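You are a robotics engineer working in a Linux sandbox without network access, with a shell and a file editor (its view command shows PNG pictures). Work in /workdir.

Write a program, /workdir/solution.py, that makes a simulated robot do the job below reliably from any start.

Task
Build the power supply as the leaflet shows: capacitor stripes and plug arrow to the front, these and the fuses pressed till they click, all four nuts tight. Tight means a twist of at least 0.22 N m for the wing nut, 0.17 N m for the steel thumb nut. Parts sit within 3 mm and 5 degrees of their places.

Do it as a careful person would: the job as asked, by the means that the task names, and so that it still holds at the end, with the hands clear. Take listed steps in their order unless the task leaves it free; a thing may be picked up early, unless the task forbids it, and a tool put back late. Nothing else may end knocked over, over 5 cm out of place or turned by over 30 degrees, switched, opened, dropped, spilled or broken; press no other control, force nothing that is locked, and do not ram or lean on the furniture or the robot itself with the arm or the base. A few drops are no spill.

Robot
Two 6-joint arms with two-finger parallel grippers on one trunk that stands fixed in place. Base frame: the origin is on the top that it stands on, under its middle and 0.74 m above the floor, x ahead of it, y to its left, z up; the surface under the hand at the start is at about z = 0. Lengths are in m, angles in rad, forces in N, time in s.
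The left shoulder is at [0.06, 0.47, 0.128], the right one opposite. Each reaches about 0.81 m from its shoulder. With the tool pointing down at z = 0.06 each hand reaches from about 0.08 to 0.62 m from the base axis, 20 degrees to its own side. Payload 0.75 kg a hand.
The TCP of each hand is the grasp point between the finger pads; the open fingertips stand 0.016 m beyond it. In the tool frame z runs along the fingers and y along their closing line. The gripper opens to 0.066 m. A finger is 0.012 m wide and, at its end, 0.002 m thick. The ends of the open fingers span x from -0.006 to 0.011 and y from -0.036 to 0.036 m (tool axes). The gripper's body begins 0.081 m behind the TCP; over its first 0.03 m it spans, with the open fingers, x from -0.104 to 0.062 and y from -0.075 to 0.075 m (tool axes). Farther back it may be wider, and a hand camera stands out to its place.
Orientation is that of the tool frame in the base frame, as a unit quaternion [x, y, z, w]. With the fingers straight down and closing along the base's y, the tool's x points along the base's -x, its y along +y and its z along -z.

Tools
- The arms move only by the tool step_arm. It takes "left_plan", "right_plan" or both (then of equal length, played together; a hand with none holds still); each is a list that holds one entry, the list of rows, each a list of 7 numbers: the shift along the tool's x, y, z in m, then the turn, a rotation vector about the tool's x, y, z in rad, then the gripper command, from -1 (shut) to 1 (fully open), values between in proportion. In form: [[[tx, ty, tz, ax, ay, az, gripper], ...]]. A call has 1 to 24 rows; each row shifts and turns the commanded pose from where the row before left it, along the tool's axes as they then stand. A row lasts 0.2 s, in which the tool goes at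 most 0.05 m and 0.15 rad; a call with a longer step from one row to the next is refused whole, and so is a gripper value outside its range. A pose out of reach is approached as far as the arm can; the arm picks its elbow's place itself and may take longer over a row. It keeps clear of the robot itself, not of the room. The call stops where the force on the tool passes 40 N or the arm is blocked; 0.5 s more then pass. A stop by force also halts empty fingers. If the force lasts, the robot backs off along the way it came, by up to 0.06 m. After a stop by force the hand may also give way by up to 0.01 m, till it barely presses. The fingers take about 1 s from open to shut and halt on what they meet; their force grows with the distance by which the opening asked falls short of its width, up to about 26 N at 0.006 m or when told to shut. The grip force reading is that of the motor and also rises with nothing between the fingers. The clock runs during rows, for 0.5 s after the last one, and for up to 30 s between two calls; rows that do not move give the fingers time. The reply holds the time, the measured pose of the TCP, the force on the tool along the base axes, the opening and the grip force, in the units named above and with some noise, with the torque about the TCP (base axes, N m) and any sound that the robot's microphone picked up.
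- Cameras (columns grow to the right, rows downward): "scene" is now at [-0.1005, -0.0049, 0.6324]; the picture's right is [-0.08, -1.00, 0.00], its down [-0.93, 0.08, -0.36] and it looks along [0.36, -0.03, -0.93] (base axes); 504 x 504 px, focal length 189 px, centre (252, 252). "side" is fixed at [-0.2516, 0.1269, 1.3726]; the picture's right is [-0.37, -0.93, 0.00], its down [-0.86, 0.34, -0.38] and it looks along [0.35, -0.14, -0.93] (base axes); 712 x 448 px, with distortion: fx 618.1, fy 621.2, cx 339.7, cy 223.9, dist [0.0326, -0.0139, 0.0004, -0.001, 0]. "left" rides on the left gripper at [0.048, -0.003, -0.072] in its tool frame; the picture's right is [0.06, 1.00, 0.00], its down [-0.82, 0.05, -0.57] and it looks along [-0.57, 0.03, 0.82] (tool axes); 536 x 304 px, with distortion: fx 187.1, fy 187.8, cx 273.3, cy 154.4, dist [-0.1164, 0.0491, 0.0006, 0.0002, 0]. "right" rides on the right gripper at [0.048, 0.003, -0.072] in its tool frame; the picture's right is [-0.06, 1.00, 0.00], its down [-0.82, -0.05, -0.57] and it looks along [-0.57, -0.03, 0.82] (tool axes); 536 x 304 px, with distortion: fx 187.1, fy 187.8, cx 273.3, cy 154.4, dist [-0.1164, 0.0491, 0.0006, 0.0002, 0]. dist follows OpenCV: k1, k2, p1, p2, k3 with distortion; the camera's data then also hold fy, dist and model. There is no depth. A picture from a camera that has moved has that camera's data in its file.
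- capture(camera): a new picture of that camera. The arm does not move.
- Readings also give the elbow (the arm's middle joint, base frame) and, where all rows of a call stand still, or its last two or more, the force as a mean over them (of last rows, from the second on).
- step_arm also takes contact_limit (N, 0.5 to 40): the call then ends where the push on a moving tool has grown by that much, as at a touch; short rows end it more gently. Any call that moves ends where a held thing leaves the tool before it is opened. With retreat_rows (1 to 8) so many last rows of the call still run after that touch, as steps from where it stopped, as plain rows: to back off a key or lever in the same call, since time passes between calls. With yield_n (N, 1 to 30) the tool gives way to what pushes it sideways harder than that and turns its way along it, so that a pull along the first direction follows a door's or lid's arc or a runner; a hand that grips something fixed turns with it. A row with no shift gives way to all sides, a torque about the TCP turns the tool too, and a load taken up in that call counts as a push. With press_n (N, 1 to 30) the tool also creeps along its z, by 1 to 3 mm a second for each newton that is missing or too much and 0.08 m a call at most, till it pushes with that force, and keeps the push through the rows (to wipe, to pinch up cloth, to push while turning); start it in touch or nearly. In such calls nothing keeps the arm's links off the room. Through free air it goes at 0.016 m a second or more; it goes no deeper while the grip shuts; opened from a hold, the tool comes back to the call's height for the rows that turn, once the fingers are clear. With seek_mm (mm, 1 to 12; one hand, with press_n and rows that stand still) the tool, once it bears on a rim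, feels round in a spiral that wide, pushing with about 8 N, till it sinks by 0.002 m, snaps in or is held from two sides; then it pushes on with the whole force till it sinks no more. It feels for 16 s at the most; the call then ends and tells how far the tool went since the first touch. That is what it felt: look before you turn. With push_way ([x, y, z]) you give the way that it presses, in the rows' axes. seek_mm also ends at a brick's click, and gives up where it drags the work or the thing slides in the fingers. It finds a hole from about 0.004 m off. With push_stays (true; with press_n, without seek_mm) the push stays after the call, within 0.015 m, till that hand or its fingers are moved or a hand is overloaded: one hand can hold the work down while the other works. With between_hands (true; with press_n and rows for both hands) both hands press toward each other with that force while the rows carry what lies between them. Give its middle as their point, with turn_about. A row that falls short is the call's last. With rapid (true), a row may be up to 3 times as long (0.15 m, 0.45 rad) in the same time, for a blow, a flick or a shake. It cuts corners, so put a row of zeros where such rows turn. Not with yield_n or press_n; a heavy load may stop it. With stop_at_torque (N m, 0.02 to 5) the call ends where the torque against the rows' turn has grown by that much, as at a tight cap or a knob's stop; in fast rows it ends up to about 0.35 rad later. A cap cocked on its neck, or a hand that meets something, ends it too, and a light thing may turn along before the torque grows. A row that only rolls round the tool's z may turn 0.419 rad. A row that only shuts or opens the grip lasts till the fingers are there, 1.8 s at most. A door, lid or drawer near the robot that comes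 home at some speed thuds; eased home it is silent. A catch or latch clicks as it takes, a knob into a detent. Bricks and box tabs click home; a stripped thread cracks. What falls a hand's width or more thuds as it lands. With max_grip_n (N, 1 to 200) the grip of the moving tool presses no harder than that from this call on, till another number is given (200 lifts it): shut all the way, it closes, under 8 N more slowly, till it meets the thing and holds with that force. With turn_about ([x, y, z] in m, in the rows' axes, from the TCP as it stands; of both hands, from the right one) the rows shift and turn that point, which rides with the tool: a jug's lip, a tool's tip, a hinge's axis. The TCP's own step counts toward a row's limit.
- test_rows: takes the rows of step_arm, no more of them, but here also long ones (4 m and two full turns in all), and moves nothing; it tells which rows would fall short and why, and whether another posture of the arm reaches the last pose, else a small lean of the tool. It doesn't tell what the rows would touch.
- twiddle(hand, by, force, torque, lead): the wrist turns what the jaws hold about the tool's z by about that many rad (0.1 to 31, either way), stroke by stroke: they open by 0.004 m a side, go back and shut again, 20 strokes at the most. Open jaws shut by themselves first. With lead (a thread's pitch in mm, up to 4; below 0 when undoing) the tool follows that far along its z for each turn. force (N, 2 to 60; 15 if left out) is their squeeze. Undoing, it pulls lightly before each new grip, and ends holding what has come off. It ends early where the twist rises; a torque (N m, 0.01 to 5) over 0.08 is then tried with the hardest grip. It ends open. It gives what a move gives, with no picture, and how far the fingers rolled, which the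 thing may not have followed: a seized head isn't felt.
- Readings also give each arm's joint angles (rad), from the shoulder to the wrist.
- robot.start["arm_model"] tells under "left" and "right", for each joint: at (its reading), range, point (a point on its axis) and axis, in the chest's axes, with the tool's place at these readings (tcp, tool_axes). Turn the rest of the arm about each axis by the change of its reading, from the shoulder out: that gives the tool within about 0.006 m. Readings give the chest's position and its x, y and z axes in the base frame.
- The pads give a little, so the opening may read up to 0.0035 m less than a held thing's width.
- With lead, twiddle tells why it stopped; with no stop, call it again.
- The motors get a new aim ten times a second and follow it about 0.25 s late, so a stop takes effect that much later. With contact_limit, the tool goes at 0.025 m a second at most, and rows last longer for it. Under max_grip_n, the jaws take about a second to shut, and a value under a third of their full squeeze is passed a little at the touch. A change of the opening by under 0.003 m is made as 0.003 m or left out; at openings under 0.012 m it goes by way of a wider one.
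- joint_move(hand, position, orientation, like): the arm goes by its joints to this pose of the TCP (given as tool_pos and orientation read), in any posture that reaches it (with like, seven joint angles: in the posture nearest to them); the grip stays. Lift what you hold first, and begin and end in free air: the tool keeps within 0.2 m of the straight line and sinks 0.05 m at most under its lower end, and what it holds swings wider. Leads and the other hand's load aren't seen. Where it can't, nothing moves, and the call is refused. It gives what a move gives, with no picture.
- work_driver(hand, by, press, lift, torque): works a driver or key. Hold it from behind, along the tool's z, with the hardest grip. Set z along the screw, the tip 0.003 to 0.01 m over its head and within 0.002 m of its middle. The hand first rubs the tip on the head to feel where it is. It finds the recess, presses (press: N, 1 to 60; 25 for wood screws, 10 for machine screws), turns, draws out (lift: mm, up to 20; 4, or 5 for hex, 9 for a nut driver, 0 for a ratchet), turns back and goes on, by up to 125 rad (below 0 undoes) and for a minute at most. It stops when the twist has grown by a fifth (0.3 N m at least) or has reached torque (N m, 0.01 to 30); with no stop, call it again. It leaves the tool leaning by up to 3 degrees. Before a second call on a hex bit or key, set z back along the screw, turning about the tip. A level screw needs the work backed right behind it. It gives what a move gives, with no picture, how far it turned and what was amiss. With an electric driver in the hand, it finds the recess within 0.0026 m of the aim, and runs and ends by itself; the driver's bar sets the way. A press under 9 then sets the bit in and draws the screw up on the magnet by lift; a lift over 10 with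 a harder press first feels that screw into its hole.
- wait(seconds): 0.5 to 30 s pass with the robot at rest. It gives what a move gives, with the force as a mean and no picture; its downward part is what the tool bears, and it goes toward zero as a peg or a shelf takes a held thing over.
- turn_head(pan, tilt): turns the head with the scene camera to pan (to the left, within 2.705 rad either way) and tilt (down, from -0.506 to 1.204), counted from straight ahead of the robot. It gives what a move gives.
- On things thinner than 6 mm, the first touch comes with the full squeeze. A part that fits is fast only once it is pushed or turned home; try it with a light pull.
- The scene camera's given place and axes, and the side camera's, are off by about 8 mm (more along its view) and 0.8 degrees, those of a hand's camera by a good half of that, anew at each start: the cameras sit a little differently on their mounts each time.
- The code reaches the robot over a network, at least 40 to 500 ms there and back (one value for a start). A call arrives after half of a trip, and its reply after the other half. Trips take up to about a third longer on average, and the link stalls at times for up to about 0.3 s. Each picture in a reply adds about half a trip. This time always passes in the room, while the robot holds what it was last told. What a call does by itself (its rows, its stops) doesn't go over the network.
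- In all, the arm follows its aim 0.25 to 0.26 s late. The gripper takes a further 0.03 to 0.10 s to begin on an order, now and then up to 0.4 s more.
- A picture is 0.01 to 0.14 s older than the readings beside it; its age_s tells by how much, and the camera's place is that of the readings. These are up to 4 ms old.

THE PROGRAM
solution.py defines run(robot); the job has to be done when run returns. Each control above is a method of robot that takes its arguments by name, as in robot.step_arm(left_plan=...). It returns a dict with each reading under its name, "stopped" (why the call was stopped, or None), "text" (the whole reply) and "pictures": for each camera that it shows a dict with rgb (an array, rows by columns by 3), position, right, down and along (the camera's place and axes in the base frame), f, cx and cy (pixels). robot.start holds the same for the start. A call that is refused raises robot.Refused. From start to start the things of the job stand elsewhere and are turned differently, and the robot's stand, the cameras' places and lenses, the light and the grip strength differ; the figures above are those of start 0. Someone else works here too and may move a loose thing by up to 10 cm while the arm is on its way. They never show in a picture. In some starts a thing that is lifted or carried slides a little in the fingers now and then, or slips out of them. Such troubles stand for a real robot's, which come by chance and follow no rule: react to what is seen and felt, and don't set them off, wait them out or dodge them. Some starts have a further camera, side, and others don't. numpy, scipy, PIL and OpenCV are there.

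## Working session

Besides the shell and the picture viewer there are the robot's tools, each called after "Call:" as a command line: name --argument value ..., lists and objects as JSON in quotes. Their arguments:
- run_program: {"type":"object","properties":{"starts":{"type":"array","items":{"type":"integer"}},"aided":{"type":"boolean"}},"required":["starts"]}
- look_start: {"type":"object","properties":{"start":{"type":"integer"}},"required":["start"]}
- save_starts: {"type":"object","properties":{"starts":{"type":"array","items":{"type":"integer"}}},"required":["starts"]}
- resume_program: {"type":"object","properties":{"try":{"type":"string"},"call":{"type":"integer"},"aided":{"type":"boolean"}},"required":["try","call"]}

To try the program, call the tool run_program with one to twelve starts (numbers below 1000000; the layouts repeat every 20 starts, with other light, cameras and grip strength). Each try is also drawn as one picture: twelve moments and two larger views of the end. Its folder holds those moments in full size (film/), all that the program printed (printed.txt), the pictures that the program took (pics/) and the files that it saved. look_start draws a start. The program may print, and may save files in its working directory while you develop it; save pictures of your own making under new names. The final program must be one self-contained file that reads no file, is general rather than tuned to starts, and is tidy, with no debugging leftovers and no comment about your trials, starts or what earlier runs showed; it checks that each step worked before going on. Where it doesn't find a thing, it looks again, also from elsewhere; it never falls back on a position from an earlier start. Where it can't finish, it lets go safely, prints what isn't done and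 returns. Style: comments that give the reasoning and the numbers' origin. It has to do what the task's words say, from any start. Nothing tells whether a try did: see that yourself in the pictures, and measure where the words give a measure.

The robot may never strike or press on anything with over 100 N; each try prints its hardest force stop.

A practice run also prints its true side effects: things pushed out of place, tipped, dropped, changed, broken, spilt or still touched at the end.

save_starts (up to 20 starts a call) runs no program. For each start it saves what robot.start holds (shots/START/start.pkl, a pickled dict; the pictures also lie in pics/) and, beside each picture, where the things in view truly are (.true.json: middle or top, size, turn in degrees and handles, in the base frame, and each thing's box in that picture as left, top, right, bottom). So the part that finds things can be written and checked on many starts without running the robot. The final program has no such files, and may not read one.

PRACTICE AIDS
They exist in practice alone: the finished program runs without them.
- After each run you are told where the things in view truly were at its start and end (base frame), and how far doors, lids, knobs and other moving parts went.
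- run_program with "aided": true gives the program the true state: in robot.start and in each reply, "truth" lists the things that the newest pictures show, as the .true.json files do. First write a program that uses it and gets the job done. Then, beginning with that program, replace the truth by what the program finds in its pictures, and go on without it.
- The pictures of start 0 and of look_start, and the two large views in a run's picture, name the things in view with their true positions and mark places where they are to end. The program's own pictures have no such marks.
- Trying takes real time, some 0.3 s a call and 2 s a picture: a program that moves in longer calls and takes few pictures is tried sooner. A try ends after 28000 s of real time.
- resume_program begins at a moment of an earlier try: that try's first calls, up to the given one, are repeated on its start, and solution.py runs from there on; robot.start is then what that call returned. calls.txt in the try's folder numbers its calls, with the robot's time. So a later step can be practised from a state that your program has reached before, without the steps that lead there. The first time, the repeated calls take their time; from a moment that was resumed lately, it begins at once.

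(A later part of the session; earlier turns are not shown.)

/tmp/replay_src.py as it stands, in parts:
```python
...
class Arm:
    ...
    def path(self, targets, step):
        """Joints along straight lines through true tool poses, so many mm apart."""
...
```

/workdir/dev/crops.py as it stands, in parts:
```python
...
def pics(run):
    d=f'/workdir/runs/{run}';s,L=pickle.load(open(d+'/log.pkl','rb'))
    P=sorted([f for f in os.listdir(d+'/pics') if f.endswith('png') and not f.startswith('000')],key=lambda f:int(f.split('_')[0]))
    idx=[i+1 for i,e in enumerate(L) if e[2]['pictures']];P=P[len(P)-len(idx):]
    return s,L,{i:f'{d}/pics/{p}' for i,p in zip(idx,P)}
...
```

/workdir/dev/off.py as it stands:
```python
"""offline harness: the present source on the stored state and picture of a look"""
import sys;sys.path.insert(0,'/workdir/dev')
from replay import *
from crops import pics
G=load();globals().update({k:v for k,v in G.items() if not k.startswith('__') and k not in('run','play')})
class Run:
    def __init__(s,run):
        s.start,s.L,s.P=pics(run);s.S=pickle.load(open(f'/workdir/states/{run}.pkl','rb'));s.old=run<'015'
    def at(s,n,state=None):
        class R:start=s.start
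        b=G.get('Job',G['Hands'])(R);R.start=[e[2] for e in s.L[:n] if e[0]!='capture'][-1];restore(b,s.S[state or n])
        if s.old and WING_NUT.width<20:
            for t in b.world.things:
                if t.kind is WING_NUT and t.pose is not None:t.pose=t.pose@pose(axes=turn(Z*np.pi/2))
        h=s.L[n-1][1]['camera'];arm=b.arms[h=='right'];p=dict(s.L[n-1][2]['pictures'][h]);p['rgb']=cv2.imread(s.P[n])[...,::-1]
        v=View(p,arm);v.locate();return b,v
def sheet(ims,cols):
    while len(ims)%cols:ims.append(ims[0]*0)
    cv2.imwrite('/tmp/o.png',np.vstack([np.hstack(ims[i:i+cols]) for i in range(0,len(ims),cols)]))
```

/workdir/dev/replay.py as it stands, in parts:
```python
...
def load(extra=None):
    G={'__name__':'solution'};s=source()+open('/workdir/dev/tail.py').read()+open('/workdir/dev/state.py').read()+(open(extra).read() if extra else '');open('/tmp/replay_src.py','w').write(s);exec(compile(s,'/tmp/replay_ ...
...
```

Call:
run_program --starts '[1,2,3,4]' --aided true

```text
start 1: the program ran to its end; ended at 934 s after 506 calls; force stops 0; side effects: none; picture: runs/027_start1/film.png
truly, at the start (base frame, m): red rubber pad middle [0.327, 0.235, 0.016], turned -90.0 degrees; ring transformer middle [0.203, 0.24, 0.019], turned -90.0 degrees; clamp disc middle [0.32, 0.323, 0.016], turned -90.0 degrees; red rubber pad middle [0.327, 0.153, 0.016], turned -90.0 degrees; ring transformer middle [0.203, 0.153, 0.019], turned -90.0 degrees; clamp disc middle [0.21, 0.323, 0.016], turned -90.0 degrees; white spacer middle [0.28, -0.175, 0.012], turned -90.0 degrees; white spacer middle [0.235, -0.175, 0.012], turned -90.0 degrees; white spacer middle [0.28, -0.223, 0.012], turned -90.0 degrees; white spacer middle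 [0.235, -0.223, 0.012], turned -90.0 degrees; regulator board middle [0.307, -0.33, 0.031], turned -90.0 degrees; wing nut middle [0.268, 0.277, 0.014], turned -78.0 degrees; wing nut middle [0.268, 0.195, 0.014], turned -103.0 degrees; steel thumb nut middle [0.185, -0.173, 0.012], turned -90.0 degrees; steel thumb nut middle [0.185, -0.227, 0.012], turned -90.0 degrees; blue capacitor middle [0.337, -0.173, 0.025], turned -55.0 degrees
truly, at the end (base frame, m): red rubber pad middle [0.327, 0.235, 0.016], turned -90.0 degrees; ring transformer middle [0.203, 0.24, 0.019], turned -90.0 degrees; clamp disc middle [0.32, 0.323, 0.016], turned -90.0 degrees; red rubber pad middle [0.327, 0.153, 0.016], turned -90.0 degrees; ring transformer middle [0.203, 0.153, 0.019], turned -90.0 degrees; clamp disc middle [0.21, 0.323, 0.016], turned -90.0 degrees; white spacer middle [0.28, -0.175, 0.012], turned -90.0 degrees; white spacer middle [0.235, -0.175, 0.012], turned -90.0 degrees; white spacer middle [0.235, -0.251, 0.012], turned -129.0 degrees; white spacer middle [0.235, -0.223, 0.012], turned -90.0 degrees; regulator board middle [0.307, -0.331, 0.031], turned -90.0 degrees; wing nut middle [0.268, 0.277, 0.014], turned -78.0 degrees; wing nut middle [0.268, 0.195, 0.014], turned -103.0 degrees; steel thumb nut middle [0.188, -0.226, 0.012], turned -158.0 degrees; steel thumb nut middle [0.194, -0.186, 0.012], turned 156.0 degrees; blue capacitor middle [0.337, -0.173, 0.025], turned -55.0 degrees
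Trying again: dropped on purpose
Trying again: the thumb nut is no longer where it was
Trying again: dropped on purpose
Trying again: dropped on purpose
Trying again: dropped on purpose
Trying again: the fingers missed the spacer
Trying again: dropped on purpose
Trying again: the fingers missed the capacitor
end 506 933.5 108

start 2: the program ran to its end; ended at 898 s after 578 calls; force stops 0; side effects: none; picture: runs/027_start2/film.png
truly, at the start (base frame, m): red rubber pad middle [0.327, 0.235, 0.016], turned -90.0 degrees; ring transformer middle [0.203, 0.24, 0.019], turned -90.0 degrees; clamp disc middle [0.32, 0.323, 0.016], turned -90.0 degrees; red rubber pad middle [0.327, 0.153, 0.016], turned -90.0 degrees; ring transformer middle [0.203, 0.153, 0.019], turned -90.0 degrees; clamp disc middle [0.21, 0.323, 0.016], turned -90.0 degrees; white spacer middle [0.28, -0.175, 0.012], turned -90.0 degrees; white spacer middle [0.235, -0.175, 0.012], turned -90.0 degrees; white spacer middle [0.28, -0.223, 0.012], turned -90.0 degrees; white spacer middle [0.235, -0.223, 0.012], turned -90.0 degrees; regulator board middle [0.307, -0.33, 0.031], turned -90.0 degrees; wing nut middle [0.268, 0.277, 0.014], turned -78.0 degrees; wing nut middle [0.268, 0.195, 0.014], turned -103.0 degrees; steel thumb nut middle [0.185, -0.173, 0.012], turned -90.0 degrees; steel thumb nut middle [0.185, -0.227, 0.012], turned -90.0 degrees; blue capacitor middle [0.337, -0.173, 0.025], turned -55.0 degrees
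truly, at the end (base frame, m): red rubber pad middle [0.327, 0.235, 0.016], turned -90.0 degrees; ring transformer middle [0.203, 0.24, 0.019], turned -90.0 degrees; clamp disc middle [0.32, 0.323, 0.016], turned -90.0 degrees; red rubber pad middle [0.327, 0.153, 0.016], turned -90.0 degrees; ring transformer middle [0.203, 0.153, 0.019], turned -90.0 degrees; clamp disc middle [0.21, 0.323, 0.016], turned -90.0 degrees; white spacer middle [0.281, -0.175, 0.012], turned -99.0 degrees; white spacer middle [0.235, -0.174, 0.012], turned -89.0 degrees; white spacer middle [0.28, -0.223, 0.012], turned -90.0 degrees; white spacer middle [0.218, -0.251, 0.012], turned 1.0 degrees; regulator board middle [0.307, -0.331, 0.031], turned -91.0 degrees; wing nut middle [0.268, 0.277, 0.014], turned -78.0 degrees; wing nut middle [0.268, 0.195, 0.014], turned -103.0 degrees; steel thumb nut middle [0.194, -0.179, 0.012], turned -71.0 degrees; steel thumb nut middle [0.186, -0.235, 0.012], turned 54.0 degrees; blue capacitor middle [0.322, -0.211, 0.025], turned 135.0 degrees
Trying again: dropped on purpose
Trying again: dropped on purpose
Trying again: dropped on purpose
Trying again: dropped on purpose
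Trying again: dropped on purpose
Trying again: dropped on purpose
Trying again: dropped on purpose
Trying again: dropped on purpose
Trying again: the capacitor is no longer where it was
end 578 898.4 139

start 3: the program ran to its end; ended at 1143 s after 649 calls; force stops 3, the hardest at 44 N; side effects: none; picture: runs/027_start3/film.png
truly, at the start (base frame, m): red rubber pad middle [0.327, 0.235, 0.016], turned -90.0 degrees; ring transformer middle [0.203, 0.24, 0.019], turned -90.0 degrees; clamp disc middle [0.32, 0.323, 0.016], turned -90.0 degrees; red rubber pad middle [0.327, 0.153, 0.016], turned -90.0 degrees; ring transformer middle [0.203, 0.153, 0.019], turned -90.0 degrees; clamp disc middle [0.21, 0.323, 0.016], turned -90.0 degrees; white spacer middle [0.28, -0.175, 0.012], turned -90.0 degrees; white spacer middle [0.235, -0.175, 0.012], turned -90.0 degrees; white spacer middle [0.28, -0.223, 0.012], turned -90.0 degrees; white spacer middle [0.235, -0.223, 0.012], turned -90.0 degrees; regulator board middle [0.307, -0.33, 0.031], turned -90.0 degrees; wing nut middle [0.268, 0.277, 0.014], turned -78.0 degrees; wing nut middle [0.268, 0.195, 0.014], turned -103.0 degrees; steel thumb nut middle [0.185, -0.173, 0.012], turned -90.0 degrees; steel thumb nut middle [0.185, -0.227, 0.012], turned -90.0 degrees; blue capacitor middle [0.337, -0.173, 0.025], turned -55.0 degrees
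truly, at the end (base frame, m): red rubber pad middle [0.327, 0.236, 0.016], turned -90.0 degrees; ring transformer middle [0.203, 0.24, 0.019], turned -90.0 degrees; clamp disc middle [0.32, 0.324, 0.016], turned -90.0 degrees; red rubber pad middle [0.328, 0.154, 0.016], turned -90.0 degrees; ring transformer middle [0.204, 0.153, 0.019], turned -90.0 degrees; clamp disc middle [0.21, 0.323, 0.016], turned -90.0 degrees; white spacer middle [0.281, -0.175, 0.012], turned -90.0 degrees; white spacer middle [0.236, -0.175, 0.012], turned -93.0 degrees; white spacer middle [0.307, -0.243, 0.012], turned 107.0 degrees; white spacer middle [0.236, -0.223, 0.012], turned -90.0 degrees; regulator board middle [0.308, -0.329, 0.031], turned -90.0 degrees; wing nut middle [0.268, 0.277, 0.014], turned -78.0 degrees; wing nut middle [0.269, 0.195, 0.014], turned -103.0 degrees; steel thumb nut middle [0.204, -0.17, 0.012], turned -2.0 degrees; steel thumb nut middle [0.195, -0.235, 0.012], turned -18.0 degrees; blue capacitor middle [0.347, -0.163, 0.025], turned -53.0 degrees
Trying again: dropped on purpose
Trying again: dropped on purpose
Trying again: dropped on purpose
Trying again: dropped on purpose
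Trying again: dropped on purpose
Trying again: dropped on purpose
Trying again: dropped on purpose
Trying again: dropped on purpose
Trying again: dropped on purpose
Trying again: the fingers did not get into place
Trying again: the hand was stopped in row 8 (right hand): the force on the tool passed its limit at 43 N (the readings are from after the stop); the commanded pose is now the measured one
Trying again: the hand was stopped in row 8 (right hand): the force on the tool passed its limit at 44 N (the readings are from after the stop); the commanded pose is now the measured one
Trying again: the hand was stopped in row 9 (right hand): the force on the tool passed its limit at 42 N (the readings are from after the stop); the commanded pose is now the measured one
Trying again: the fingers did not get into place
Trying again: dropped on purpose
end 649 1143.3 116

start 4: the program ran to its end; ended at 1121 s after 645 calls; force stops 0; side effects: none; picture: runs/027_start4/film.png
truly, at the start (base frame, m): red rubber pad middle [0.327, 0.235, 0.016], turned -90.0 degrees; ring transformer middle [0.203, 0.24, 0.019], turned -90.0 degrees; clamp disc middle [0.32, 0.323, 0.016], turned -90.0 degrees; red rubber pad middle [0.327, 0.153, 0.016], turned -90.0 degrees; ring transformer middle [0.203, 0.153, 0.019], turned -90.0 degrees; clamp disc middle [0.21, 0.323, 0.016], turned -90.0 degrees; white spacer middle [0.28, -0.175, 0.012], turned -90.0 degrees; white spacer middle [0.235, -0.175, 0.012], turned -90.0 degrees; white spacer middle [0.28, -0.223, 0.012], turned -90.0 degrees; white spacer middle [0.235, -0.223, 0.012], turned -90.0 degrees; regulator board middle [0.307, -0.33, 0.031], turned -90.0 degrees; wing nut middle [0.268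, 0.277, 0.014], turned -78.0 degrees; wing nut middle [0.268, 0.195, 0.014], turned -103.0 degrees; steel thumb nut middle [0.185, -0.173, 0.012], turned -90.0 degrees; steel thumb nut middle [0.185, -0.227, 0.012], turned -90.0 degrees; blue capacitor middle [0.337, -0.173, 0.025], turned -55.0 degrees
truly, at the end (base frame, m): red rubber pad middle [0.327, 0.235, 0.016], turned -90.0 degrees; ring transformer middle [0.203, 0.24, 0.019], turned -90.0 degrees; clamp disc middle [0.32, 0.323, 0.016], turned -90.0 degrees; red rubber pad middle [0.327, 0.153, 0.016], turned -90.0 degrees; ring transformer middle [0.203, 0.153, 0.019], turned -90.0 degrees; clamp disc middle [0.21, 0.323, 0.016], turned -90.0 degrees; white spacer middle [0.28, -0.175, 0.012], turned -85.0 degrees; white spacer middle [0.236, -0.175, 0.012], turned -103.0 degrees; white spacer middle [0.226, -0.259, 0.012], turned -72.0 degrees; white spacer middle [0.236, -0.223, 0.012], turned -87.0 degrees; regulator board middle [0.307, -0.33, 0.031], turned -90.0 degrees; wing nut middle [0.268, 0.277, 0.014], turned -78.0 degrees; wing nut middle [0.268, 0.195, 0.014], turned -103.0 degrees; steel thumb nut middle [0.195, -0.171, 0.012], turned 167.0 degrees; steel thumb nut middle [0.187, -0.227, 0.012], turned -125.0 degrees; blue capacitor middle [0.33, -0.162, 0.025], turned -90.0 degrees
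Trying again: dropped on purpose
Trying again: dropped on purpose
Trying again: dropped on purpose
Trying again: dropped on purpose
Trying again: dropped on purpose
Trying again: dropped on purpose
Trying again: dropped on purpose
Trying again: dropped on purpose
Trying again: dropped on purpose
Trying again: dropped on purpose
Trying again: the capacitor is no longer where it was
end 645 1120.2 142
```

```bash
cd /workdir && for s in 1 3; do echo "#### $s"; grep -v "height\|  lifted\|twist\|free hand\|  grip \|heard" runs/027_start$s/said.txt | sed 's/array//g; s/np.float64//g' | awk '/approach 0/{next} /confirm True/{next} {print}' | cut -c1-170; done
```

```text
#### 1
[45 81s] ===== thumb nut
[50 110s]   approach 1 [0.3  0.17 0.05]
[52 112s]   taken 22.9 [ 0.18  0.   17.92] [ 0.57 -0.1  17.92]
[56 120s] MISHAP dropped on purpose
[58 123s]   pull -2.0 6.52
[67 139s]   laid [ 185.72 -217.64    3.18] [ 0.02  0.03 -0.13] 8.0 [ 1.1   0.03  2.3  -0.06  0.86  1.12] [0.4 1.  2.2]
[77 154s] FIND thumb nut ('TIPPED', (14.0)) [ 185.72 -217.64    3.18] (([ 202.16, -216.7 ,    5.05]), ([ -0.02,   0.01, 180.01]))
[77 154s] TURN UP 4.98 5.24
[81 165s]   approach 1 [ 0.34 -1.07 -0.17]
[83 167s]   taken 22.9 [-3.28  0.   16.11] [-3.41 -0.09 16.01]
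[96 192s]   laid [ 201.79 -233.9     5.54] [  0.18  -0.1  -30.21] 6.95 [ 1.55  0.3   2.23 -0.85  1.3   2.61] [-2.4 -2.8  7.4]
[106 207s] FIND thumb nut ('TIPPED', (22.8)) [ 201.79 -233.9     5.54] (([ 202.5 , -233.42,    4.95]), ([  0.01,   0.02, -30.45]))
[106 207s] TURN UP 0.76 0.0
[110 218s]   approach 1 [-1.1  -1.64  0.43]
[112 220s]   taken 22.3 [ 2.4   0.   21.25] [ 2.48 -0.   21.25]
[125 243s]   laid [ 219.37 -257.75    4.33] [ 0.03 -0.26 59.74] 6.96 [ 0.92 -0.02  2.34 -0.06  0.86 -0.09] [-0.3 -3.3 18.4]
[135 260s] FIND thumb nut False [ 219.37 -257.75    4.33] (([ 183.98, -175.16,   11.49]), ([-2.26, -1.63, 83.67]))
[139 269s]   approach 1 [ 0.53  0.96 -1.82]
[141 271s]   taken 22.9 [ 0.26  0.   20.69] [ 0.06  0.01 20.68]
[143 274s] DONE [2, 2]
[153 291s]   laid [ 186.66 -224.84    6.56] [ 0.25 -0.19 -0.  ] 8.0 [ 1.08 -0.    2.32 -0.05  0.87  1.09] [-1.8 -3.6 14.9]
[156 295s] ===== thumb nut
[158 298s]   confirm False 0.0
[158 298s] MISHAP the thumb nut is no longer where it was
[168 314s] FIND thumb nut ('TIPPED', (22.8)) [ 184.26 -171.88    5.04] (([ 216.47, -256.76,    5.15]), ([ 0.  ,  0.01, 59.37]))
[168 314s] TURN UP 0.53 0.0
[172 323s]   approach 1 [-0.14 -0.41 -1.35]
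[174 325s]   taken 22.9 [ 0.34  0.   23.52] [ 1.23 -0.05 23.53]
[186 345s]   laid [ 209.65 -265.48    4.77] [-0.11 -0.06 -0.28] 7.99 [ 0.92 -0.06  2.38 -0.06  0.87  0.94] [-3.5 -6.8 21. ]
[196 361s] FIND thumb nut ('TIPPED', (22.8)) [ 209.65 -265.48    4.77] (([ 209.1 , -265.37,    5.14]), ([-0.  , -0.02, -0.47]))
[196 361s] TURN UP 6.65 0.0
[200 370s]   approach 1 [-0.1   0.3  -1.11]
[202 373s]   taken 22.9 [-5.94  0.   20.67] [-5.66 -0.02 20.9 ]
[214 395s]   laid [ 185.57 -185.94    6.48] [ -0.14  -0.34 -30.02] 7.48 [ 1.6   0.41  2.04 -0.8   1.38  2.56] [-3.  -7.9 12.6]
[224 410s] FIND thumb nut False [ 185.57 -185.94    6.48] (([ 185.86, -185.56,    5.06]), ([ 0.  , -0.03,  0.  ]))
[228 421s]   approach 1 [-0.4  -0.51 -0.64]
[230 423s]   taken 22.0 [ 0.91  0.   18.74] [ 1.22 -0.14 18.73]
[232 426s] DONE [1, 2]
[242 442s]   laid [ 193.28 -185.04    5.  ] [  0.24   0.02 -60.17] 6.96 [ 1.12  0.11  2.17 -0.06  0.9   2.19] [-2.3 -2.5 12.9]
[245 446s] ===== spacer
[249 454s]   approach 1 [0.5  0.75 0.11]
[251 456s]   taken 11.9 [ 0.11  0.   16.82] [ 0.57 -0.03 16.83]
[255 462s] MISHAP dropped on purpose
[257 466s]   pull -2.0 5.86
[267 481s]   laid [ 256.48 -152.53    4.33] [ 0.   -0.05 -0.06] 6.81 [ 1.01  0.28  1.93 -0.05  0.98  1.02] [-2.4 -3.4 11.3]
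[277 496s] FIND spacer False [ 256.48 -152.53    4.33] (([ 279.96, -220.76,    4.82]), ([-0.04, -0.02,  0.  ]))
[281 506s]   approach 1 [ 0.47 -0.36 -1.86]
[283 508s]   taken 11.7 [ 0.86  0.   19.58] [ 0.99 -0.07 19.58]
[287 514s] MISHAP dropped on purpose
[289 518s]   pull -2.9 5.93
[299 533s]   laid [ 257.2  -153.77    1.73] [-0.18  0.05 -0.09] 7.52 [ 1.    0.28  1.93 -0.05  0.98  1.02] [-1.  -0.8  4.5]
[309 549s] FIND spacer False [ 257.2  -153.77    1.73] (([ 279.22, -220.81,    4.79]), ([-0.02, -0.02,  0.  ]))
[313 558s]   approach 1 [-0.7  -0.03 -0.54]
[315 560s]   taken 11.5 [ 1.44  0.   18.84] [ 1.11 -0.16 18.83]
[319 567s] MISHAP dropped on purpose
[321 571s]   pull -2.2 5.79
[331 586s]   laid [ 256.74 -152.4     2.58] [ 0.1  -0.01 -0.14] 7.16 [ 1.01  0.28  1.93 -0.05  0.98  1.02] [0.  0.5 8.6]
[341 602s] FIND spacer False [ 256.74 -152.4     2.58] (([ 275.29, -209.23,    4.8 ]), ([-0.02,  0.05,  0.  ]))
[345 611s]   approach 1 [-1.1   1.4  -7.21]
[347 613s]   approach 2 [-0.48 -0.93  0.5 ]
[348 620s] MISHAP the fingers missed the spacer
[358 636s] FIND spacer False [ 275.41 -209.15    4.78] (([ 274.22, -214.59,    4.87]), ([-0.02, -0.08, -0.  ]))
[362 645s]   approach 1 [-0.76 -0.74 -0.55]
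[364 648s]   taken 11.5 [ 0.12  0.   17.98] [ 1.8  -0.1  18.02]
[366 650s] DONE [4, 0]
[376 668s]   laid [ 234.49 -249.88    3.92] [  0.32  -0.13 -59.79] 6.96 [ 0.88  0.02  2.3  -0.05  0.86  1.93] [-1.1 -2.7 16.3]
[379 672s] ===== capacitor
[383 678s]   approach 1 [ 0.04 -0.01 -0.51]
[385 680s]   taken 23.6 [ 0.73  0.   39.17] [ 0.99 -0.02 39.2 ]
[389 687s] MISHAP dropped on purpose
[391 691s]   pull -2.5 7.55
[400 705s]   laid [ 328.27 -233.79    0.67] [-0.21  0.42 -0.09] 7.98 [ 0.72  0.21  1.97 -0.06  1.02  0.76] [-2.5 -1.8  1.3]
[410 721s] FIND capacitor ('TIPPED', (24.8)) [ 328.27 -233.79    0.67] (([ 290.84, -232.23,    4.48]), ([   0.05,    0.03, -132.49]))
[410 721s] TURN UP -inf 0.0
[414 736s]   approach 1 [-0.2  -1.61  0.51]
[415 743s] MISHAP the fingers missed the capacitor
[425 760s] FIND capacitor ('TIPPED', (24.8)) [ 290.8  -232.46    4.61] (([ 289.37, -230.72,    4.37]), ([   0.05,    0.02, -132.35]))
[425 760s] TURN UP -inf 0.0
[429 775s]   approach 1 [ 0.58  0.66 -1.17]
[431 782s]   taken 23.6 [ 0.88  0.   26.89] [ 0.88  0.   26.89]
[443 801s]   laid [ 322.04 -225.12    5.84] [  -0.13    0.14 -120.02] 6.96 [ 0.75  0.23  1.98 -0.06  0.98 -0.27] [-2.1 -2.7 12.7]
[453 818s] FIND capacitor ('TIPPED', (24.8)) [ 322.04 -225.12    5.84] (([ 321.89, -224.32,    4.33]), ([   0.07,    0.04, -121.42]))
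[453 818s] TURN UP 4.31 0.0
[458 842s]   approach 1 [ 1.49  1.79 -0.13]
[460 844s]   approach 2 [-0.09 -0.67 -0.32]
[462 846s]   taken 23.4 [-7.02  0.   21.4 ] [-6.98 -0.1  21.43]
[474 869s]   laid [ 322.04 -232.21    5.58] [-0.11 -0.19  0.42] 8.0 [ 1.15  0.15  2.43 -1.51  0.82  2.39] [-4.7 -3.9 10. ]
[484 886s] FIND capacitor False [ 322.04 -232.21    5.58] (([ 321.27, -232.08,    5.27]), ([   0.05,   -0.05, -110.99]))
[488 905s]   approach 1 [ 1.   -0.27 -0.58]
[490 907s]   taken 23.6 [ 1.    0.   40.04] [ 1.13 -0.13 40.04]
[492 910s] DONE [2, 3]
[503 930s]   laid [ 321.83 -232.79    4.95] [ 0.18  0.   -0.09] 7.98 [ 0.73  0.18  1.99 -0.05  1.01  0.77] [-4.1 -4.3 15. ]
#### 3
[45 81s] ===== thumb nut
[50 110s]   approach 1 [-0.38 -0.49  0.61]
[52 112s]   taken 22.8 [ 0.71  0.   17.8 ] [ 0.79  0.06 17.8 ]
[56 119s] MISHAP dropped on purpose
[58 122s]   pull -2.7 6.13
[68 138s]   laid [ 186.4  -233.74    3.99] [0.29 0.05 0.07] 8.0 [ 1.1  -0.03  2.37 -0.01  0.78  1.08] [-2.5 -2.6 16.8]
[78 154s] FIND thumb nut False [ 186.4  -233.74    3.99] (([ 188.78, -197.55,    4.97]), ([ 0.03,  0.  , -0.  ]))
[82 166s]   approach 1 [ 0.07  0.87 -0.46]
[84 168s]   taken 22.8 [ 1.68  0.   18.48] [ 1.42  0.07 18.47]
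[88 176s] MISHAP dropped on purpose
[90 179s]   pull -2.6 6.14
[99 194s]   laid [ 194.13 -234.09    3.43] [ 0.1  -0.02  0.17] 7.99 [ 1.07 -0.02  2.36 -0.02  0.78  1.07] [-1.4 -1.4 10.1]
[109 210s] FIND thumb nut ('TIPPED', (14.0)) [ 194.13 -234.09    3.43] (([ 211.86, -145.27,    4.91]), ([ 0.03, -0.04,  0.  ]))
[109 210s] TURN UP -2.38 1.05
[113 219s]   approach 1 [-0.21 -0.33  0.16]
[115 221s]   taken 22.8 [ 1.46  0.   18.07] [ 1.57  0.13 18.07]
[128 242s]   laid [ 210.14 -258.35    4.65] [ 0.18 -0.16 59.99] 6.96 [ 0.98 -0.05  2.4  -0.02  0.78 -0.08] [-5.3 -6.9 20.4]
[138 260s] FIND thumb nut ('TIPPED', (14.0)) [ 210.14 -258.35    4.65] (([ 210.26, -258.43,    5.1 ]), ([   0.05,    0.02, -180.01]))
[138 260s] TURN UP 6.95 4.19
[142 269s]   approach 1 [-0.97  1.08 -0.86]
[144 271s]   taken 22.8 [-2.18  0.   17.07] [-2.28 -0.04 16.98]
[157 296s]   laid [ 194.83 -225.09    5.21] [  0.11   0.08 -59.48] 4.91 [ 1.45  0.44  1.95 -0.5   1.49  2.7 ] [-1.8  0.6 13.9]
[167 312s] FIND thumb nut ('TIPPED', (22.8)) [ 194.83 -225.09    5.21] (([ 194.98, -224.98,    5.08]), ([ -0.  ,  -0.  , -59.21]))
[167 312s] TURN UP 1.05 0.0
[171 323s]   approach 1 [ 0.13 -0.34 -0.69]
[173 325s]   taken 22.8 [ 1.77  0.   23.49] [ 1.23 -0.04 23.49]
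[187 350s]   laid [ 194.11 -225.63    4.99] [  0.06  -0.25 119.96] 5.9 [ 1.09 -0.02  2.33 -0.01  0.81 -1.02] [-3.  -4.  19.5]
[197 369s] FIND thumb nut ('TIPPED', (22.8)) [ 194.11 -225.63    4.99] (([ 194.07, -226.31,    5.33]), ([  0.  ,  -0.01, 120.01]))
[197 369s] TURN UP 5.91 0.0
[201 381s]   approach 1 [-0.37 -0.61 -0.76]
[203 383s]   taken 22.8 [-5.53  0.   19.85] [-5.42  0.01 19.94]
[216 407s]   laid [ 194.79 -234.01    7.04] [-0.   -0.57  0.18] 7.99 [ 1.71  0.15  2.53 -1.12  1.    2.57] [-5.8 -8.7 20.1]
[226 424s] FIND thumb nut False [ 194.79 -234.01    7.04] (([ 195.11, -234.27,    5.13]), ([-0.01, -0.01,  0.  ]))
[230 434s]   approach 1 [ 0.26 -0.82 -0.55]
[232 436s]   taken 22.8 [ 0.53  0.   19.02] [ 0.16  0.   19.  ]
[234 438s] DONE [3, 4]
[244 454s]   laid [ 194.99 -234.06    5.06] [ 0.01 -0.01 -0.11] 8.0 [ 1.07 -0.02  2.35 -0.02  0.8   1.06] [-2.8 -3.8 18.5]
[247 459s] ===== thumb nut
[251 464s]   approach 1 [-0.02 -0.2   0.03]
[253 466s]   taken 22.8 [ 0.52  0.   18.6 ] [ 0.21  0.02 18.59]
[257 474s] MISHAP dropped on purpose
[259 477s]   pull -2.8 5.27
[270 497s]   laid [ 202.47 -151.89    3.  ] [  0.32   0.21 -59.95] 6.96 [ 1.16  0.19  2.07 -0.01  0.86  2.19] [0.8 1.2 5. ]
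[280 513s] FIND thumb nut False [ 202.47 -151.89    3.  ] (([ 210.57, -165.83,    5.07]), ([-0.01,  0.01,  0.  ]))
[284 522s]   approach 1 [ 0.09  0.87 -0.09]
[286 524s]   taken 22.8 [-0.47  0.   17.98] [ 0.12  0.03 18.  ]
[290 531s] MISHAP dropped on purpose
[292 535s]   pull -1.9 5.89
[303 554s]   laid [ 202.97 -153.22    3.54] [  0.13  -0.06 -60.19] 6.95 [ 1.16  0.19  2.07 -0.01  0.86  2.19] [-0.9 -1.6 14.1]
[313 569s] FIND thumb nut False [ 202.97 -153.22    3.54] (([ 219.88, -166.18,    5.03]), ([ 0.01, -0.  ,  0.  ]))
[317 579s]   approach 1 [1.   0.13 0.09]
[319 581s]   taken 22.1 [-0.56  0.   17.73] [-0.59 -0.07 17.73]
[323 587s] MISHAP dropped on purpose
[325 591s]   pull -2.2 6.31
[335 608s]   laid [ 201.88 -150.75    5.2 ] [  0.7    0.17 -59.46] 6.95 [ 1.17  0.19  2.07 -0.01  0.86  2.2 ] [0.5 2.3 5.1]
[345 622s] FIND thumb nut False [ 201.88 -150.75    5.2 ] (([ 218.8 , -166.19,    5.33]), ([-0.02, -0.07, -0.  ]))
[349 632s]   approach 1 [ 0.09 -0.59 -0.  ]
[351 634s]   taken 22.1 [ 0.63  0.   17.93] [ 0.19 -0.15 17.91]
[353 637s] DONE [4, 0]
[364 653s]   laid [ 203.3  -169.75    5.  ] [ 0.28 -0.05 -0.22] 8.0 [ 1.14  0.15  2.13 -0.02  0.84  1.13] [-2.2 -2.1 17.2]
[367 658s] ===== spacer
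[371 664s]   approach 1 [-0.61  0.31 -0.51]
[373 666s]   taken 11.9 [ 0.93  0.   18.62] [ 0.43 -0.05 18.61]
[377 673s] MISHAP dropped on purpose
[379 676s]   pull -2.1 5.55
[389 692s]   laid [ 258.59 -153.86    2.83] [ 0.09 -0.09 -0.14] 6.97 [ 1.02  0.26  1.97 -0.01  0.9   1.01] [-1.4 -0.8 10. ]
[399 708s] FIND spacer False [ 258.59 -153.86    2.83] (([ 267.05, -181.68,    4.79]), ([-0.03, -0.07, -0.  ]))
[403 717s]   approach 1 [-0.58  0.74 -0.66]
[405 719s]   taken 11.9 [ 1.07  0.   17.9 ] [ 0.5   0.11 17.89]
[409 726s] MISHAP dropped on purpose
[411 729s]   pull -2.0 5.34
[418 740s]   laid [ 258.57 -154.44   15.74] [ 0.04 -0.11 -0.14] 6.84 [ 1.02  0.23  1.96 -0.01  0.94  1.  ] [-2.5 -3.3 12.6]
[428 757s] FIND spacer ('TIPPED', (13.0)) [ 258.57 -154.44   15.74] (([ 260.95, -166.42,    4.94]), ([ -0.  ,  -0.01, -66.92]))
[428 757s] TURN UP -1.77 3.14
[432 768s]   approach 1 [ 1.14  0.33 -0.74]
[434 770s]   taken 11.9 [-0.11  0.   17.93] [-0.06 -0.06 17.95]
[446 790s]   laid [ 210.34 -281.1     4.63] [0.1  0.   0.19] 0.65 [ 0.91 -0.11  2.46 -0.01  0.77  0.88] [-3.3 -4.2 22. ]
[456 807s] FIND spacer ('TIPPED', (13.0)) [ 210.34 -281.1     4.63] (([ 210.54, -281.43,    5.06]), ([-0.  ,  0.  ,  0.35]))
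[456 807s] TURN UP 4.0 0.0
[460 816s]   approach 1 [-0.1   1.33 -0.9 ]
[462 818s]   taken 11.9 [-2.74  0.   16.85] [-2.71 -0.04 16.88]
[474 840s]   laid [ 314.58 -201.56    6.99] [  0.37  -0.38 -30.04] 1.28 [ 1.27  0.42  2.03 -0.95  1.17  2.36] [-4.3 -4.8 12.4]
[484 856s] FIND spacer False [ 314.58 -201.56    6.99] (([ 314.22, -202.2 ,    4.87]), ([-0.01,  0.01, -0.  ]))
[488 864s]   approach 1 [-0.18 -0.36 -0.69]
[490 866s]   taken 11.6 [ 1.96  0.   18.97] [ 1.65  0.11 18.97]
[492 869s] DONE [3, 2]
[502 886s]   laid [ 306.56 -242.07    4.66] [ 0.05  0.07 30.08] 3.62 [ 0.76  0.16  2.11 -0.01  0.86  0.22] [-2.  -2.4  9.6]
[505 891s] ===== capacitor
[509 897s]   approach 1 [-0.46 -0.51 -0.82]
[511 899s]   taken 23.4 [ 1.51  0.   40.09] [ 1.8   0.06 40.11]
[515 906s] MISHAP dropped on purpose
[517 909s]   pull -2.6 6.04
[526 924s]   laid [ 218.85 -266.42    2.68] [-0.04 -0.21 -0.4 ] 7.97 [ 0.93 -0.11  2.37 -0.03  0.87  0.97] [-0.1  0.   1.7]
[536 940s] FIND capacitor False [ 218.85 -266.42    2.68] (([ 335.22, -230.65,    5.23]), ([  0.  ,   0.01, -20.18]))
[540 956s]   approach 1 [ 0.26  0.07 -1.08]
[542 958s]   taken 23.4 [ 1.4   0.   40.35] [ 1.2  -0.03 40.37]
[546 965s] MISHAP dropped on purpose
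[548 969s]   pull -1.2 7.38
[557 984s]   laid [ 218.57 -266.45    2.77] [ 0.01 -0.07 -0.22] 8.0 [ 0.93 -0.12  2.38 -0.02  0.86  0.92] [ 1.1 -0.3  2.7]
[567 1000s] FIND capacitor False [ 218.57 -266.45    2.77] False
[575 1023s] FIND capacitor False [ 251.02 -208.82  116.  ] (([ 329.3 , -195.87,    5.18]), ([  0.01,  -0.02, -13.59]))
[579 1039s]   approach 1 [ -0.78   5.72 -16.32]
[581 1041s]   approach 2 [ -1.38   4.45 -15.52]
[583 1044s]   approach 3 [ -1.76   4.44 -14.97]
[585 1046s]   approach 4 [ -1.84   5.04 -14.69]
[587 1048s]   approach 5 [ -1.94   5.06 -14.55]
[589 1050s] MISHAP the fingers did not get into place
[594 1060s]    >> stopped in row 8 (right hand): the force on the tool passed its limit at 43 N (the readings are from after the stop); the commanded pose is now the meas
[594 1060s] MISHAP the hand was stopped in row 8 (right hand): the force on the tool passed its limit at 43 N (the readings are from after the stop); the commanded pose i
[599 1069s]    >> stopped in row 8 (right hand): the force on the tool passed its limit at 44 N (the readings are from after the stop); the commanded pose is now the meas
[599 1069s] MISHAP the hand was stopped in row 8 (right hand): the force on the tool passed its limit at 44 N (the readings are from after the stop); the commanded pose i
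[604 1078s]    >> stopped in row 9 (right hand): the force on the tool passed its limit at 42 N (the readings are from after the stop); the commanded pose is now the meas
[604 1078s] MISHAP the hand was stopped in row 9 (right hand): the force on the tool passed its limit at 42 N (the readings are from after the stop); the commanded pose i
[610 1087s]   approach 1 [  0.13   2.19 -15.21]
[612 1089s]   approach 2 [ -0.59   2.9  -15.26]
[614 1091s]   approach 3 [ -0.81   3.32 -15.11]
[616 1093s]   approach 4 [ -1.01   3.49 -14.87]
[618 1096s]   approach 5 [ -1.17   3.67 -14.82]
[620 1098s] MISHAP the fingers did not get into place
[626 1107s]   approach 1 [-0.27  1.41 -8.18]
[628 1109s]   approach 2 [-0.7   1.52 -7.87]
[630 1112s]   approach 3 [ 0.65 -0.96 -2.7 ]
[632 1114s]   taken 23.8 [ 0.18  0.   39.38] [ 0.03  0.06 39.38]
[636 1120s] MISHAP dropped on purpose
[638 1124s]   pull -2.7 6.28
[647 1139s]   laid [ 218.61 -265.92    1.93] [ 0.02 -0.09 -0.06] 8.0 [ 0.94 -0.1   2.37 -0.03  0.87  0.93] [0.1 0.5 2.2]
[649 1143s] GAVE UP the capacitor could not be fitted
```

```bash
cd /workdir && export OMP_NUM_THREADS=1 && cat dev/calls.py dev/crops.py | head -50; python3 dev/calls.py 027_start1 410 417 | cut -c1-260; python3 - <<'E'
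import sys;sys.path.insert(0,'/workdir/dev')
from off import *
s,L,P=pics('027_start3');s1,L1,P1=pics('027_start1')
sheet([cv2.imread(P[n])[::-1,::-1] for n in (577,579,591,630)]+[cv2.imread(P1[n])[::-1,::-1] for n in (414,347)],2)
E
```

```text
import sys,pickle
s,L=pickle.load(open(f'/workdir/runs/{sys.argv[1]}/log.pkl','rb'))
for i in range(int(sys.argv[2]),min(len(L),int(sys.argv[3]))+1):
    n,k,o=L[i-1]
    if n=='capture':continue
    h='left' if 'left_plan' in k or k.get('hand')=='left' else 'right'
    print(i,n[:4],len(k.get(h+'_plan',[[]])[0]),o['time_s'],*[o[h+'_'+x] for x in('tool_pos','contact_force','torque','grip_width','gripper_force')],o['stopped'] or '')
import sys,os,pickle,cv2,numpy as np
def pics(run):
    d=f'/workdir/runs/{run}';s,L=pickle.load(open(d+'/log.pkl','rb'))
    P=sorted([f for f in os.listdir(d+'/pics') if f.endswith('png') and not f.startswith('000')],key=lambda f:int(f.split('_')[0]))
    idx=[i+1 for i,e in enumerate(L) if e[2]['pictures']];P=P[len(P)-len(idx):]
    return s,L,{i:f'{d}/pics/{p}' for i,p in zip(idx,P)}
if __name__=='__main__':
    W=int(os.environ.get("W",60));Y0=int(os.environ.get("Y",155));ims=[];cols=int(os.environ.get('C',6))
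    for a in sys.argv[1:]:
        if '_' in a:s,L,P=pics(a);continue
        n=int(a)
        while n not in P:n-=1
        o=cv2.imread(P[n])[::-1,::-1][Y0-W:Y0+W,263-W:263+W];o=cv2.resize(o,(240,240),interpolation=cv2.INTER_CUBIC);cv2.putText(o,str(n),(3,15),0,.5,(0,255,255),1);ims.append(o)
    while len(ims)%cols:ims.append(ims[0]*0)
    cv2.imwrite('/tmp/o.png',np.vstack([np.hstack(ims[i:i+cols]) for i in range(0,len(ims),cols)]))
411 step 6 733.0 [0.2986, -0.242, 0.0654] [1.4, -0.2, 1.8] [-0.05, 0.05, -0.02] 0.0394 0.1 
413 step 9 736.2 [0.2986, -0.2412, 0.0274] [1.3, 0.9, 1.6] [-0.05, 0.09, -0.01] 0.0394 0.1 
415 step 2 742.6 [0.294, -0.2372, 0.0264] [-3.5, 1.5, -1.0] [0.14, -0.03, -0.02] 0.0268 33.5 
416 step 6 744.6 [0.294, -0.2374, 0.0263] [0.8, 0.8, -3.9] [-0.05, -0.02, -0.04] 0.0266 33.2 
417 step 8 747.3 [0.2955, -0.2366, 0.1097] [-0.6, 0.3, -2.0] [0.09, -0.04, -0.02] 0.0367 0.0 Traceback (most recent call last):
  File "<stdin>", line 4, in <module>
KeyError: 591
```

View /tmp/o.png

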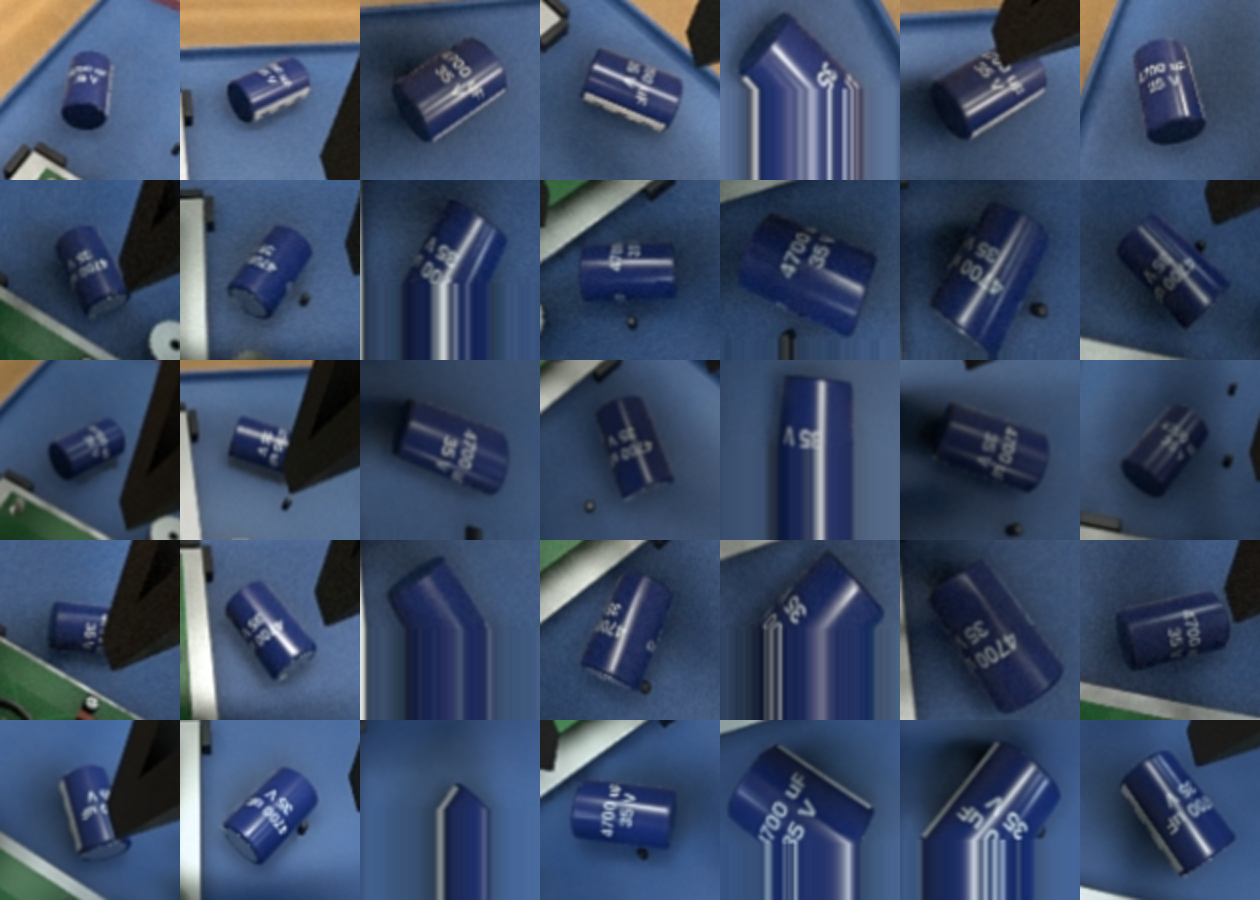

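```bash
cd /workdir && export OMP_NUM_THREADS=1 && W=110 Y=170 python3 dev/crops.py 027_start3 577 579 592 630 027_start1 414 347; python3 - <<'E'
import pickle
s,L=pickle.load(open('/workdir/runs/027_start1/log.pkl','rb'))
for n in (413,415):print(L[n-1][1],L[n-1][2]['right_joint angles']) if n==415 else print(L[n-1][2]['right_joint angles'])
E
```

```text
[0.794, 0.157, 0.0, 2.093, -0.059, 0.939, -0.016]
{'right_plan': [[[0.0, 0.0, 0.0, 0.0, 0.0, 0.0, -1.0], [-0.002785016859896247, -0.002028166456550139, -0.00478765896073462, 0.0007596141148056721, -0.015106646516644126, 0.00824837039493348, -1.0]]]} [0.81, 0.159, 0.0, 2.094, -0.054, 0.935, -0.012]
```

View /tmp/o.png

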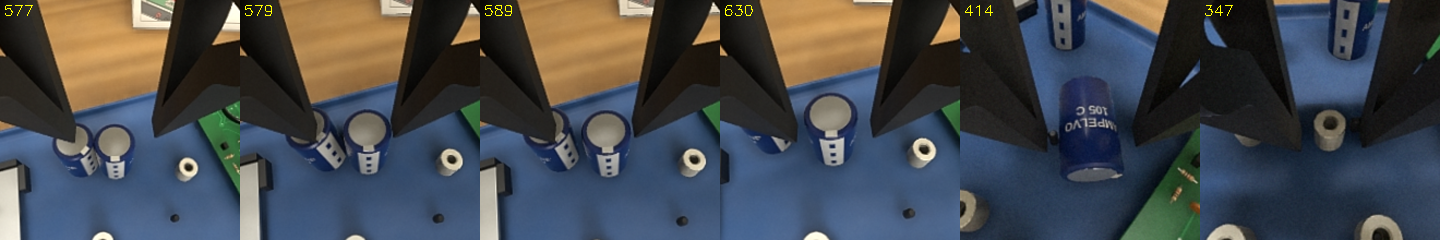

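```bash
cd /workdir && export OMP_NUM_THREADS=1 OPENBLAS_NUM_THREADS=1 && for s in 2 4; do echo "#### $s"; grep "FIND\|TURN\|DONE\|MISHAP the\|GAVE\|confirm [FN]" runs/027_start$s/said.txt | sed 's/array//g; s/np.float64//g' | cut -c1-140; done
```

```text
#### 2
[78 131s] FIND thumb nut ('TIPPED', (14.0)) [ 194.43 -233.48    4.09] (([ 214.78, -212.36,    5.19]), ([   0.03,    0.  , -180.01]))
[78 131s] TURN UP 3.88 2.62
[106 175s] FIND thumb nut ('TIPPED', (22.8)) [ 194.53 -241.83    6.68] (([ 192.14, -244.47,    5.21]), ([  0.01,   0.01, -60.4 ]))
[106 175s] TURN UP 1.75 0.0
[134 219s] FIND thumb nut False [ 186.59 -233.7     7.97] (([ 187.16, -232.78,    5.16]), ([ 0.01, -0.02,  0.  ]))
[142 231s] DONE [2, 2]
[188 289s] FIND thumb nut False [ 186.3  -169.44    3.23] (([ 192.52, -169.82,    5.01]), ([ 0.  , -0.01, -0.  ]))
[216 329s] FIND thumb nut False [ 202.75 -184.67   17.46] (([ 210.6 , -161.89,    4.95]), ([ 0., -0.,  0.]))
[248 374s] FIND thumb nut False [ 194.5  -177.19    4.01] (([ 233.59, -151.32,    4.99]), ([0.04, 0.  , 0.  ]))
[256 386s] DONE [4, 0]
[300 443s] FIND spacer False [ 258.18 -153.52    2.18] False
[308 456s] FIND spacer ('TIPPED', (13.0)) [ 246.09 -202.34  116.  ] (([ 224.44, -179.86,    5.35]), ([-0.01, -0.01, 34.29]))
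[308 456s] TURN UP 5.05 0.0
[339 505s] FIND spacer False [ 210.55 -209.68    7.54] (([ 211.34, -208.73,    4.88]), ([ 0.01, -0.  ,  0.  ]))
[347 516s] DONE [2, 1]
[388 573s] FIND capacitor False [ 323.44 -209.12   21.41] (([ 339.86, -223.05,    5.12]), ([ -0.05,   0.02, -25.08]))
[419 624s] FIND capacitor False [ 323.67 -208.89    7.98] (([ 307.71, -176.7 ,    5.32]), ([-0.09, -0.16, 38.43]))
[450 673s] FIND capacitor ('TIPPED', (24.8)) [ 315.06 -208.99    0.39] (([ 279.12, -153.88,    5.02]), ([  0.04,  -0.01, 155.12]))
[450 673s] TURN UP -3.91 0.0
[456 691s]   confirm False 0.02
[456 691s] MISHAP the capacitor is no longer where it was
[466 704s] FIND capacitor ('TIPPED', (24.8)) [ 278.76 -154.15    4.96] (([ 281.48, -148.63,    4.95]), ([  0.08,  -0.02, 155.34]))
[466 704s] TURN UP -4.05 0.0
[470 720s]   confirm False 0.26
[495 754s] FIND capacitor ('TIPPED', (24.8)) [ 322.23 -217.79    4.93] (([ 323.34, -218.75,    4.41]), ([   0.09,    0.04, -148.8 ]))
[495 754s] TURN UP 0.79 0.0
[526 802s] FIND capacitor ('TIPPED', (24.8)) [ 323.27 -216.63    4.7 ] (([ 323.18, -216.73,    4.36]), ([   0.13,    0.04, -149.66]))
[526 802s] TURN UP 2.29 0.0
[556 863s] FIND capacitor False [ 323.82 -207.43    5.53] (([ 323.18, -207.6 ,    5.24]), ([   0.13,    0.01, -113.32]))
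[564 880s] DONE [4, 4]
#### 4
[77 147s] FIND thumb nut False [ 203.91 -180.77    3.54] (([ 228.78, -167.23,    8.68]), ([-16.35, -37.46, -89.86]))
[112 204s] FIND thumb nut ('TIPPED', (14.0)) [ 196.08 -180.17    2.1 ] (([ 246.77, -160.3 ,    5.01]), ([   0.2 ,    0.09, -180.01]))
[112 204s] TURN UP 5.54 0.79
[142 264s] FIND thumb nut ('TIPPED', (22.8)) [ 188.14 -173.07    5.14] (([ 188.68, -171.36,    5.33]), ([ -0.03,   0.01, 179.77]))
[142 264s] TURN UP 4.86 0.0
[172 318s] FIND thumb nut False [ 196.97 -173.39    8.02] (([ 197.26, -173.34,    5.13]), ([-0.01, -0.  , -0.  ]))
[180 331s] DONE [3, 2]
[222 391s] FIND thumb nut False [ 196.64 -234.11   17.06] (([ 189.49, -227.18,    5.03]), ([-0.  ,  0.02, -0.  ]))
[253 441s] FIND thumb nut False [ 196.18 -236.2     3.43] (([ 214.6 , -207.44,    5.  ]), ([ 0.01, -0.  ,  0.  ]))
[285 494s] FIND thumb nut ('TIPPED', (14.0)) [ 187.78 -229.06    2.79] (([ 220.17, -216.24,    5.02]), ([ 0.05, -0.04,  0.  ]))
[285 494s] TURN UP 3.82 5.76
[313 544s] FIND thumb nut ('TIPPED', (22.8)) [ 187.35 -236.83    5.9 ] (([ 184.33, -238.12,    5.18]), ([  0.  ,   0.01, -60.22]))
[313 544s] TURN UP 5.82 0.0
[342 594s] FIND thumb nut False [ 188.48 -227.34    7.98] (([ 189.41, -227.81,    5.11]), ([-0.01, -0.02, -0.  ]))
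[350 607s] DONE [4, 2]
[398 676s] FIND spacer False [ 260.5  -156.52    3.22] (([ 269.24, -183.32,    4.9 ]), ([-0.05, -0.  , -0.  ]))
[426 719s] FIND spacer False [ 260.57 -156.63   16.79] (([ 265.79, -168.34,    4.91]), ([-0.02,  0.07,  0.  ]))
[457 768s] FIND spacer False [ 227.2  -260.7     4.23] (([ 265.52, -165.58,    4.94]), ([ 0.06, -0.  ,  0.  ]))
[465 782s] DONE [4, 0]
[505 842s] FIND capacitor False [ 325.13 -157.49   22.31] (([ 336.89, -168.7 ,    5.13]), ([-0.01, -0.09, 32.7 ]))
[537 896s] FIND capacitor ('TIPPED', (24.8)) [ 331.68 -157.04    2.55] (([ 304.36, -156.55,    4.27]), ([ -0.01,   0.01, 146.37]))
[537 896s] TURN UP -5.52 0.0
[541 913s]   confirm False 0.24
[541 913s] MISHAP the capacitor is no longer where it was
[551 928s] FIND capacitor False [ 304.47 -155.88    4.38] False
[559 950s] FIND capacitor ('TIPPED', (24.8)) [ 253.12 -227.85  116.  ] (([ 304.39, -156.53,    4.91]), ([ -0.01,   0.01, 148.81]))
[559 950s] TURN UP -5.69 0.0
[567 970s]   confirm False 0.22
[594 1018s] FIND capacitor ('TIPPED', (24.8)) [ 324.18 -164.72    4.74] (([ 324.16, -164.46,    4.56]), ([-0.  ,  0.08, -0.01]))
[594 1018s] TURN UP 8.0 0.0
[622 1073s] FIND capacitor False [ 332.43 -164.48    5.61] (([ 331.9 , -164.24,    5.38]), ([ -0.09,  -0.06, 178.25]))
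[630 1095s] DONE [3, 3]
```

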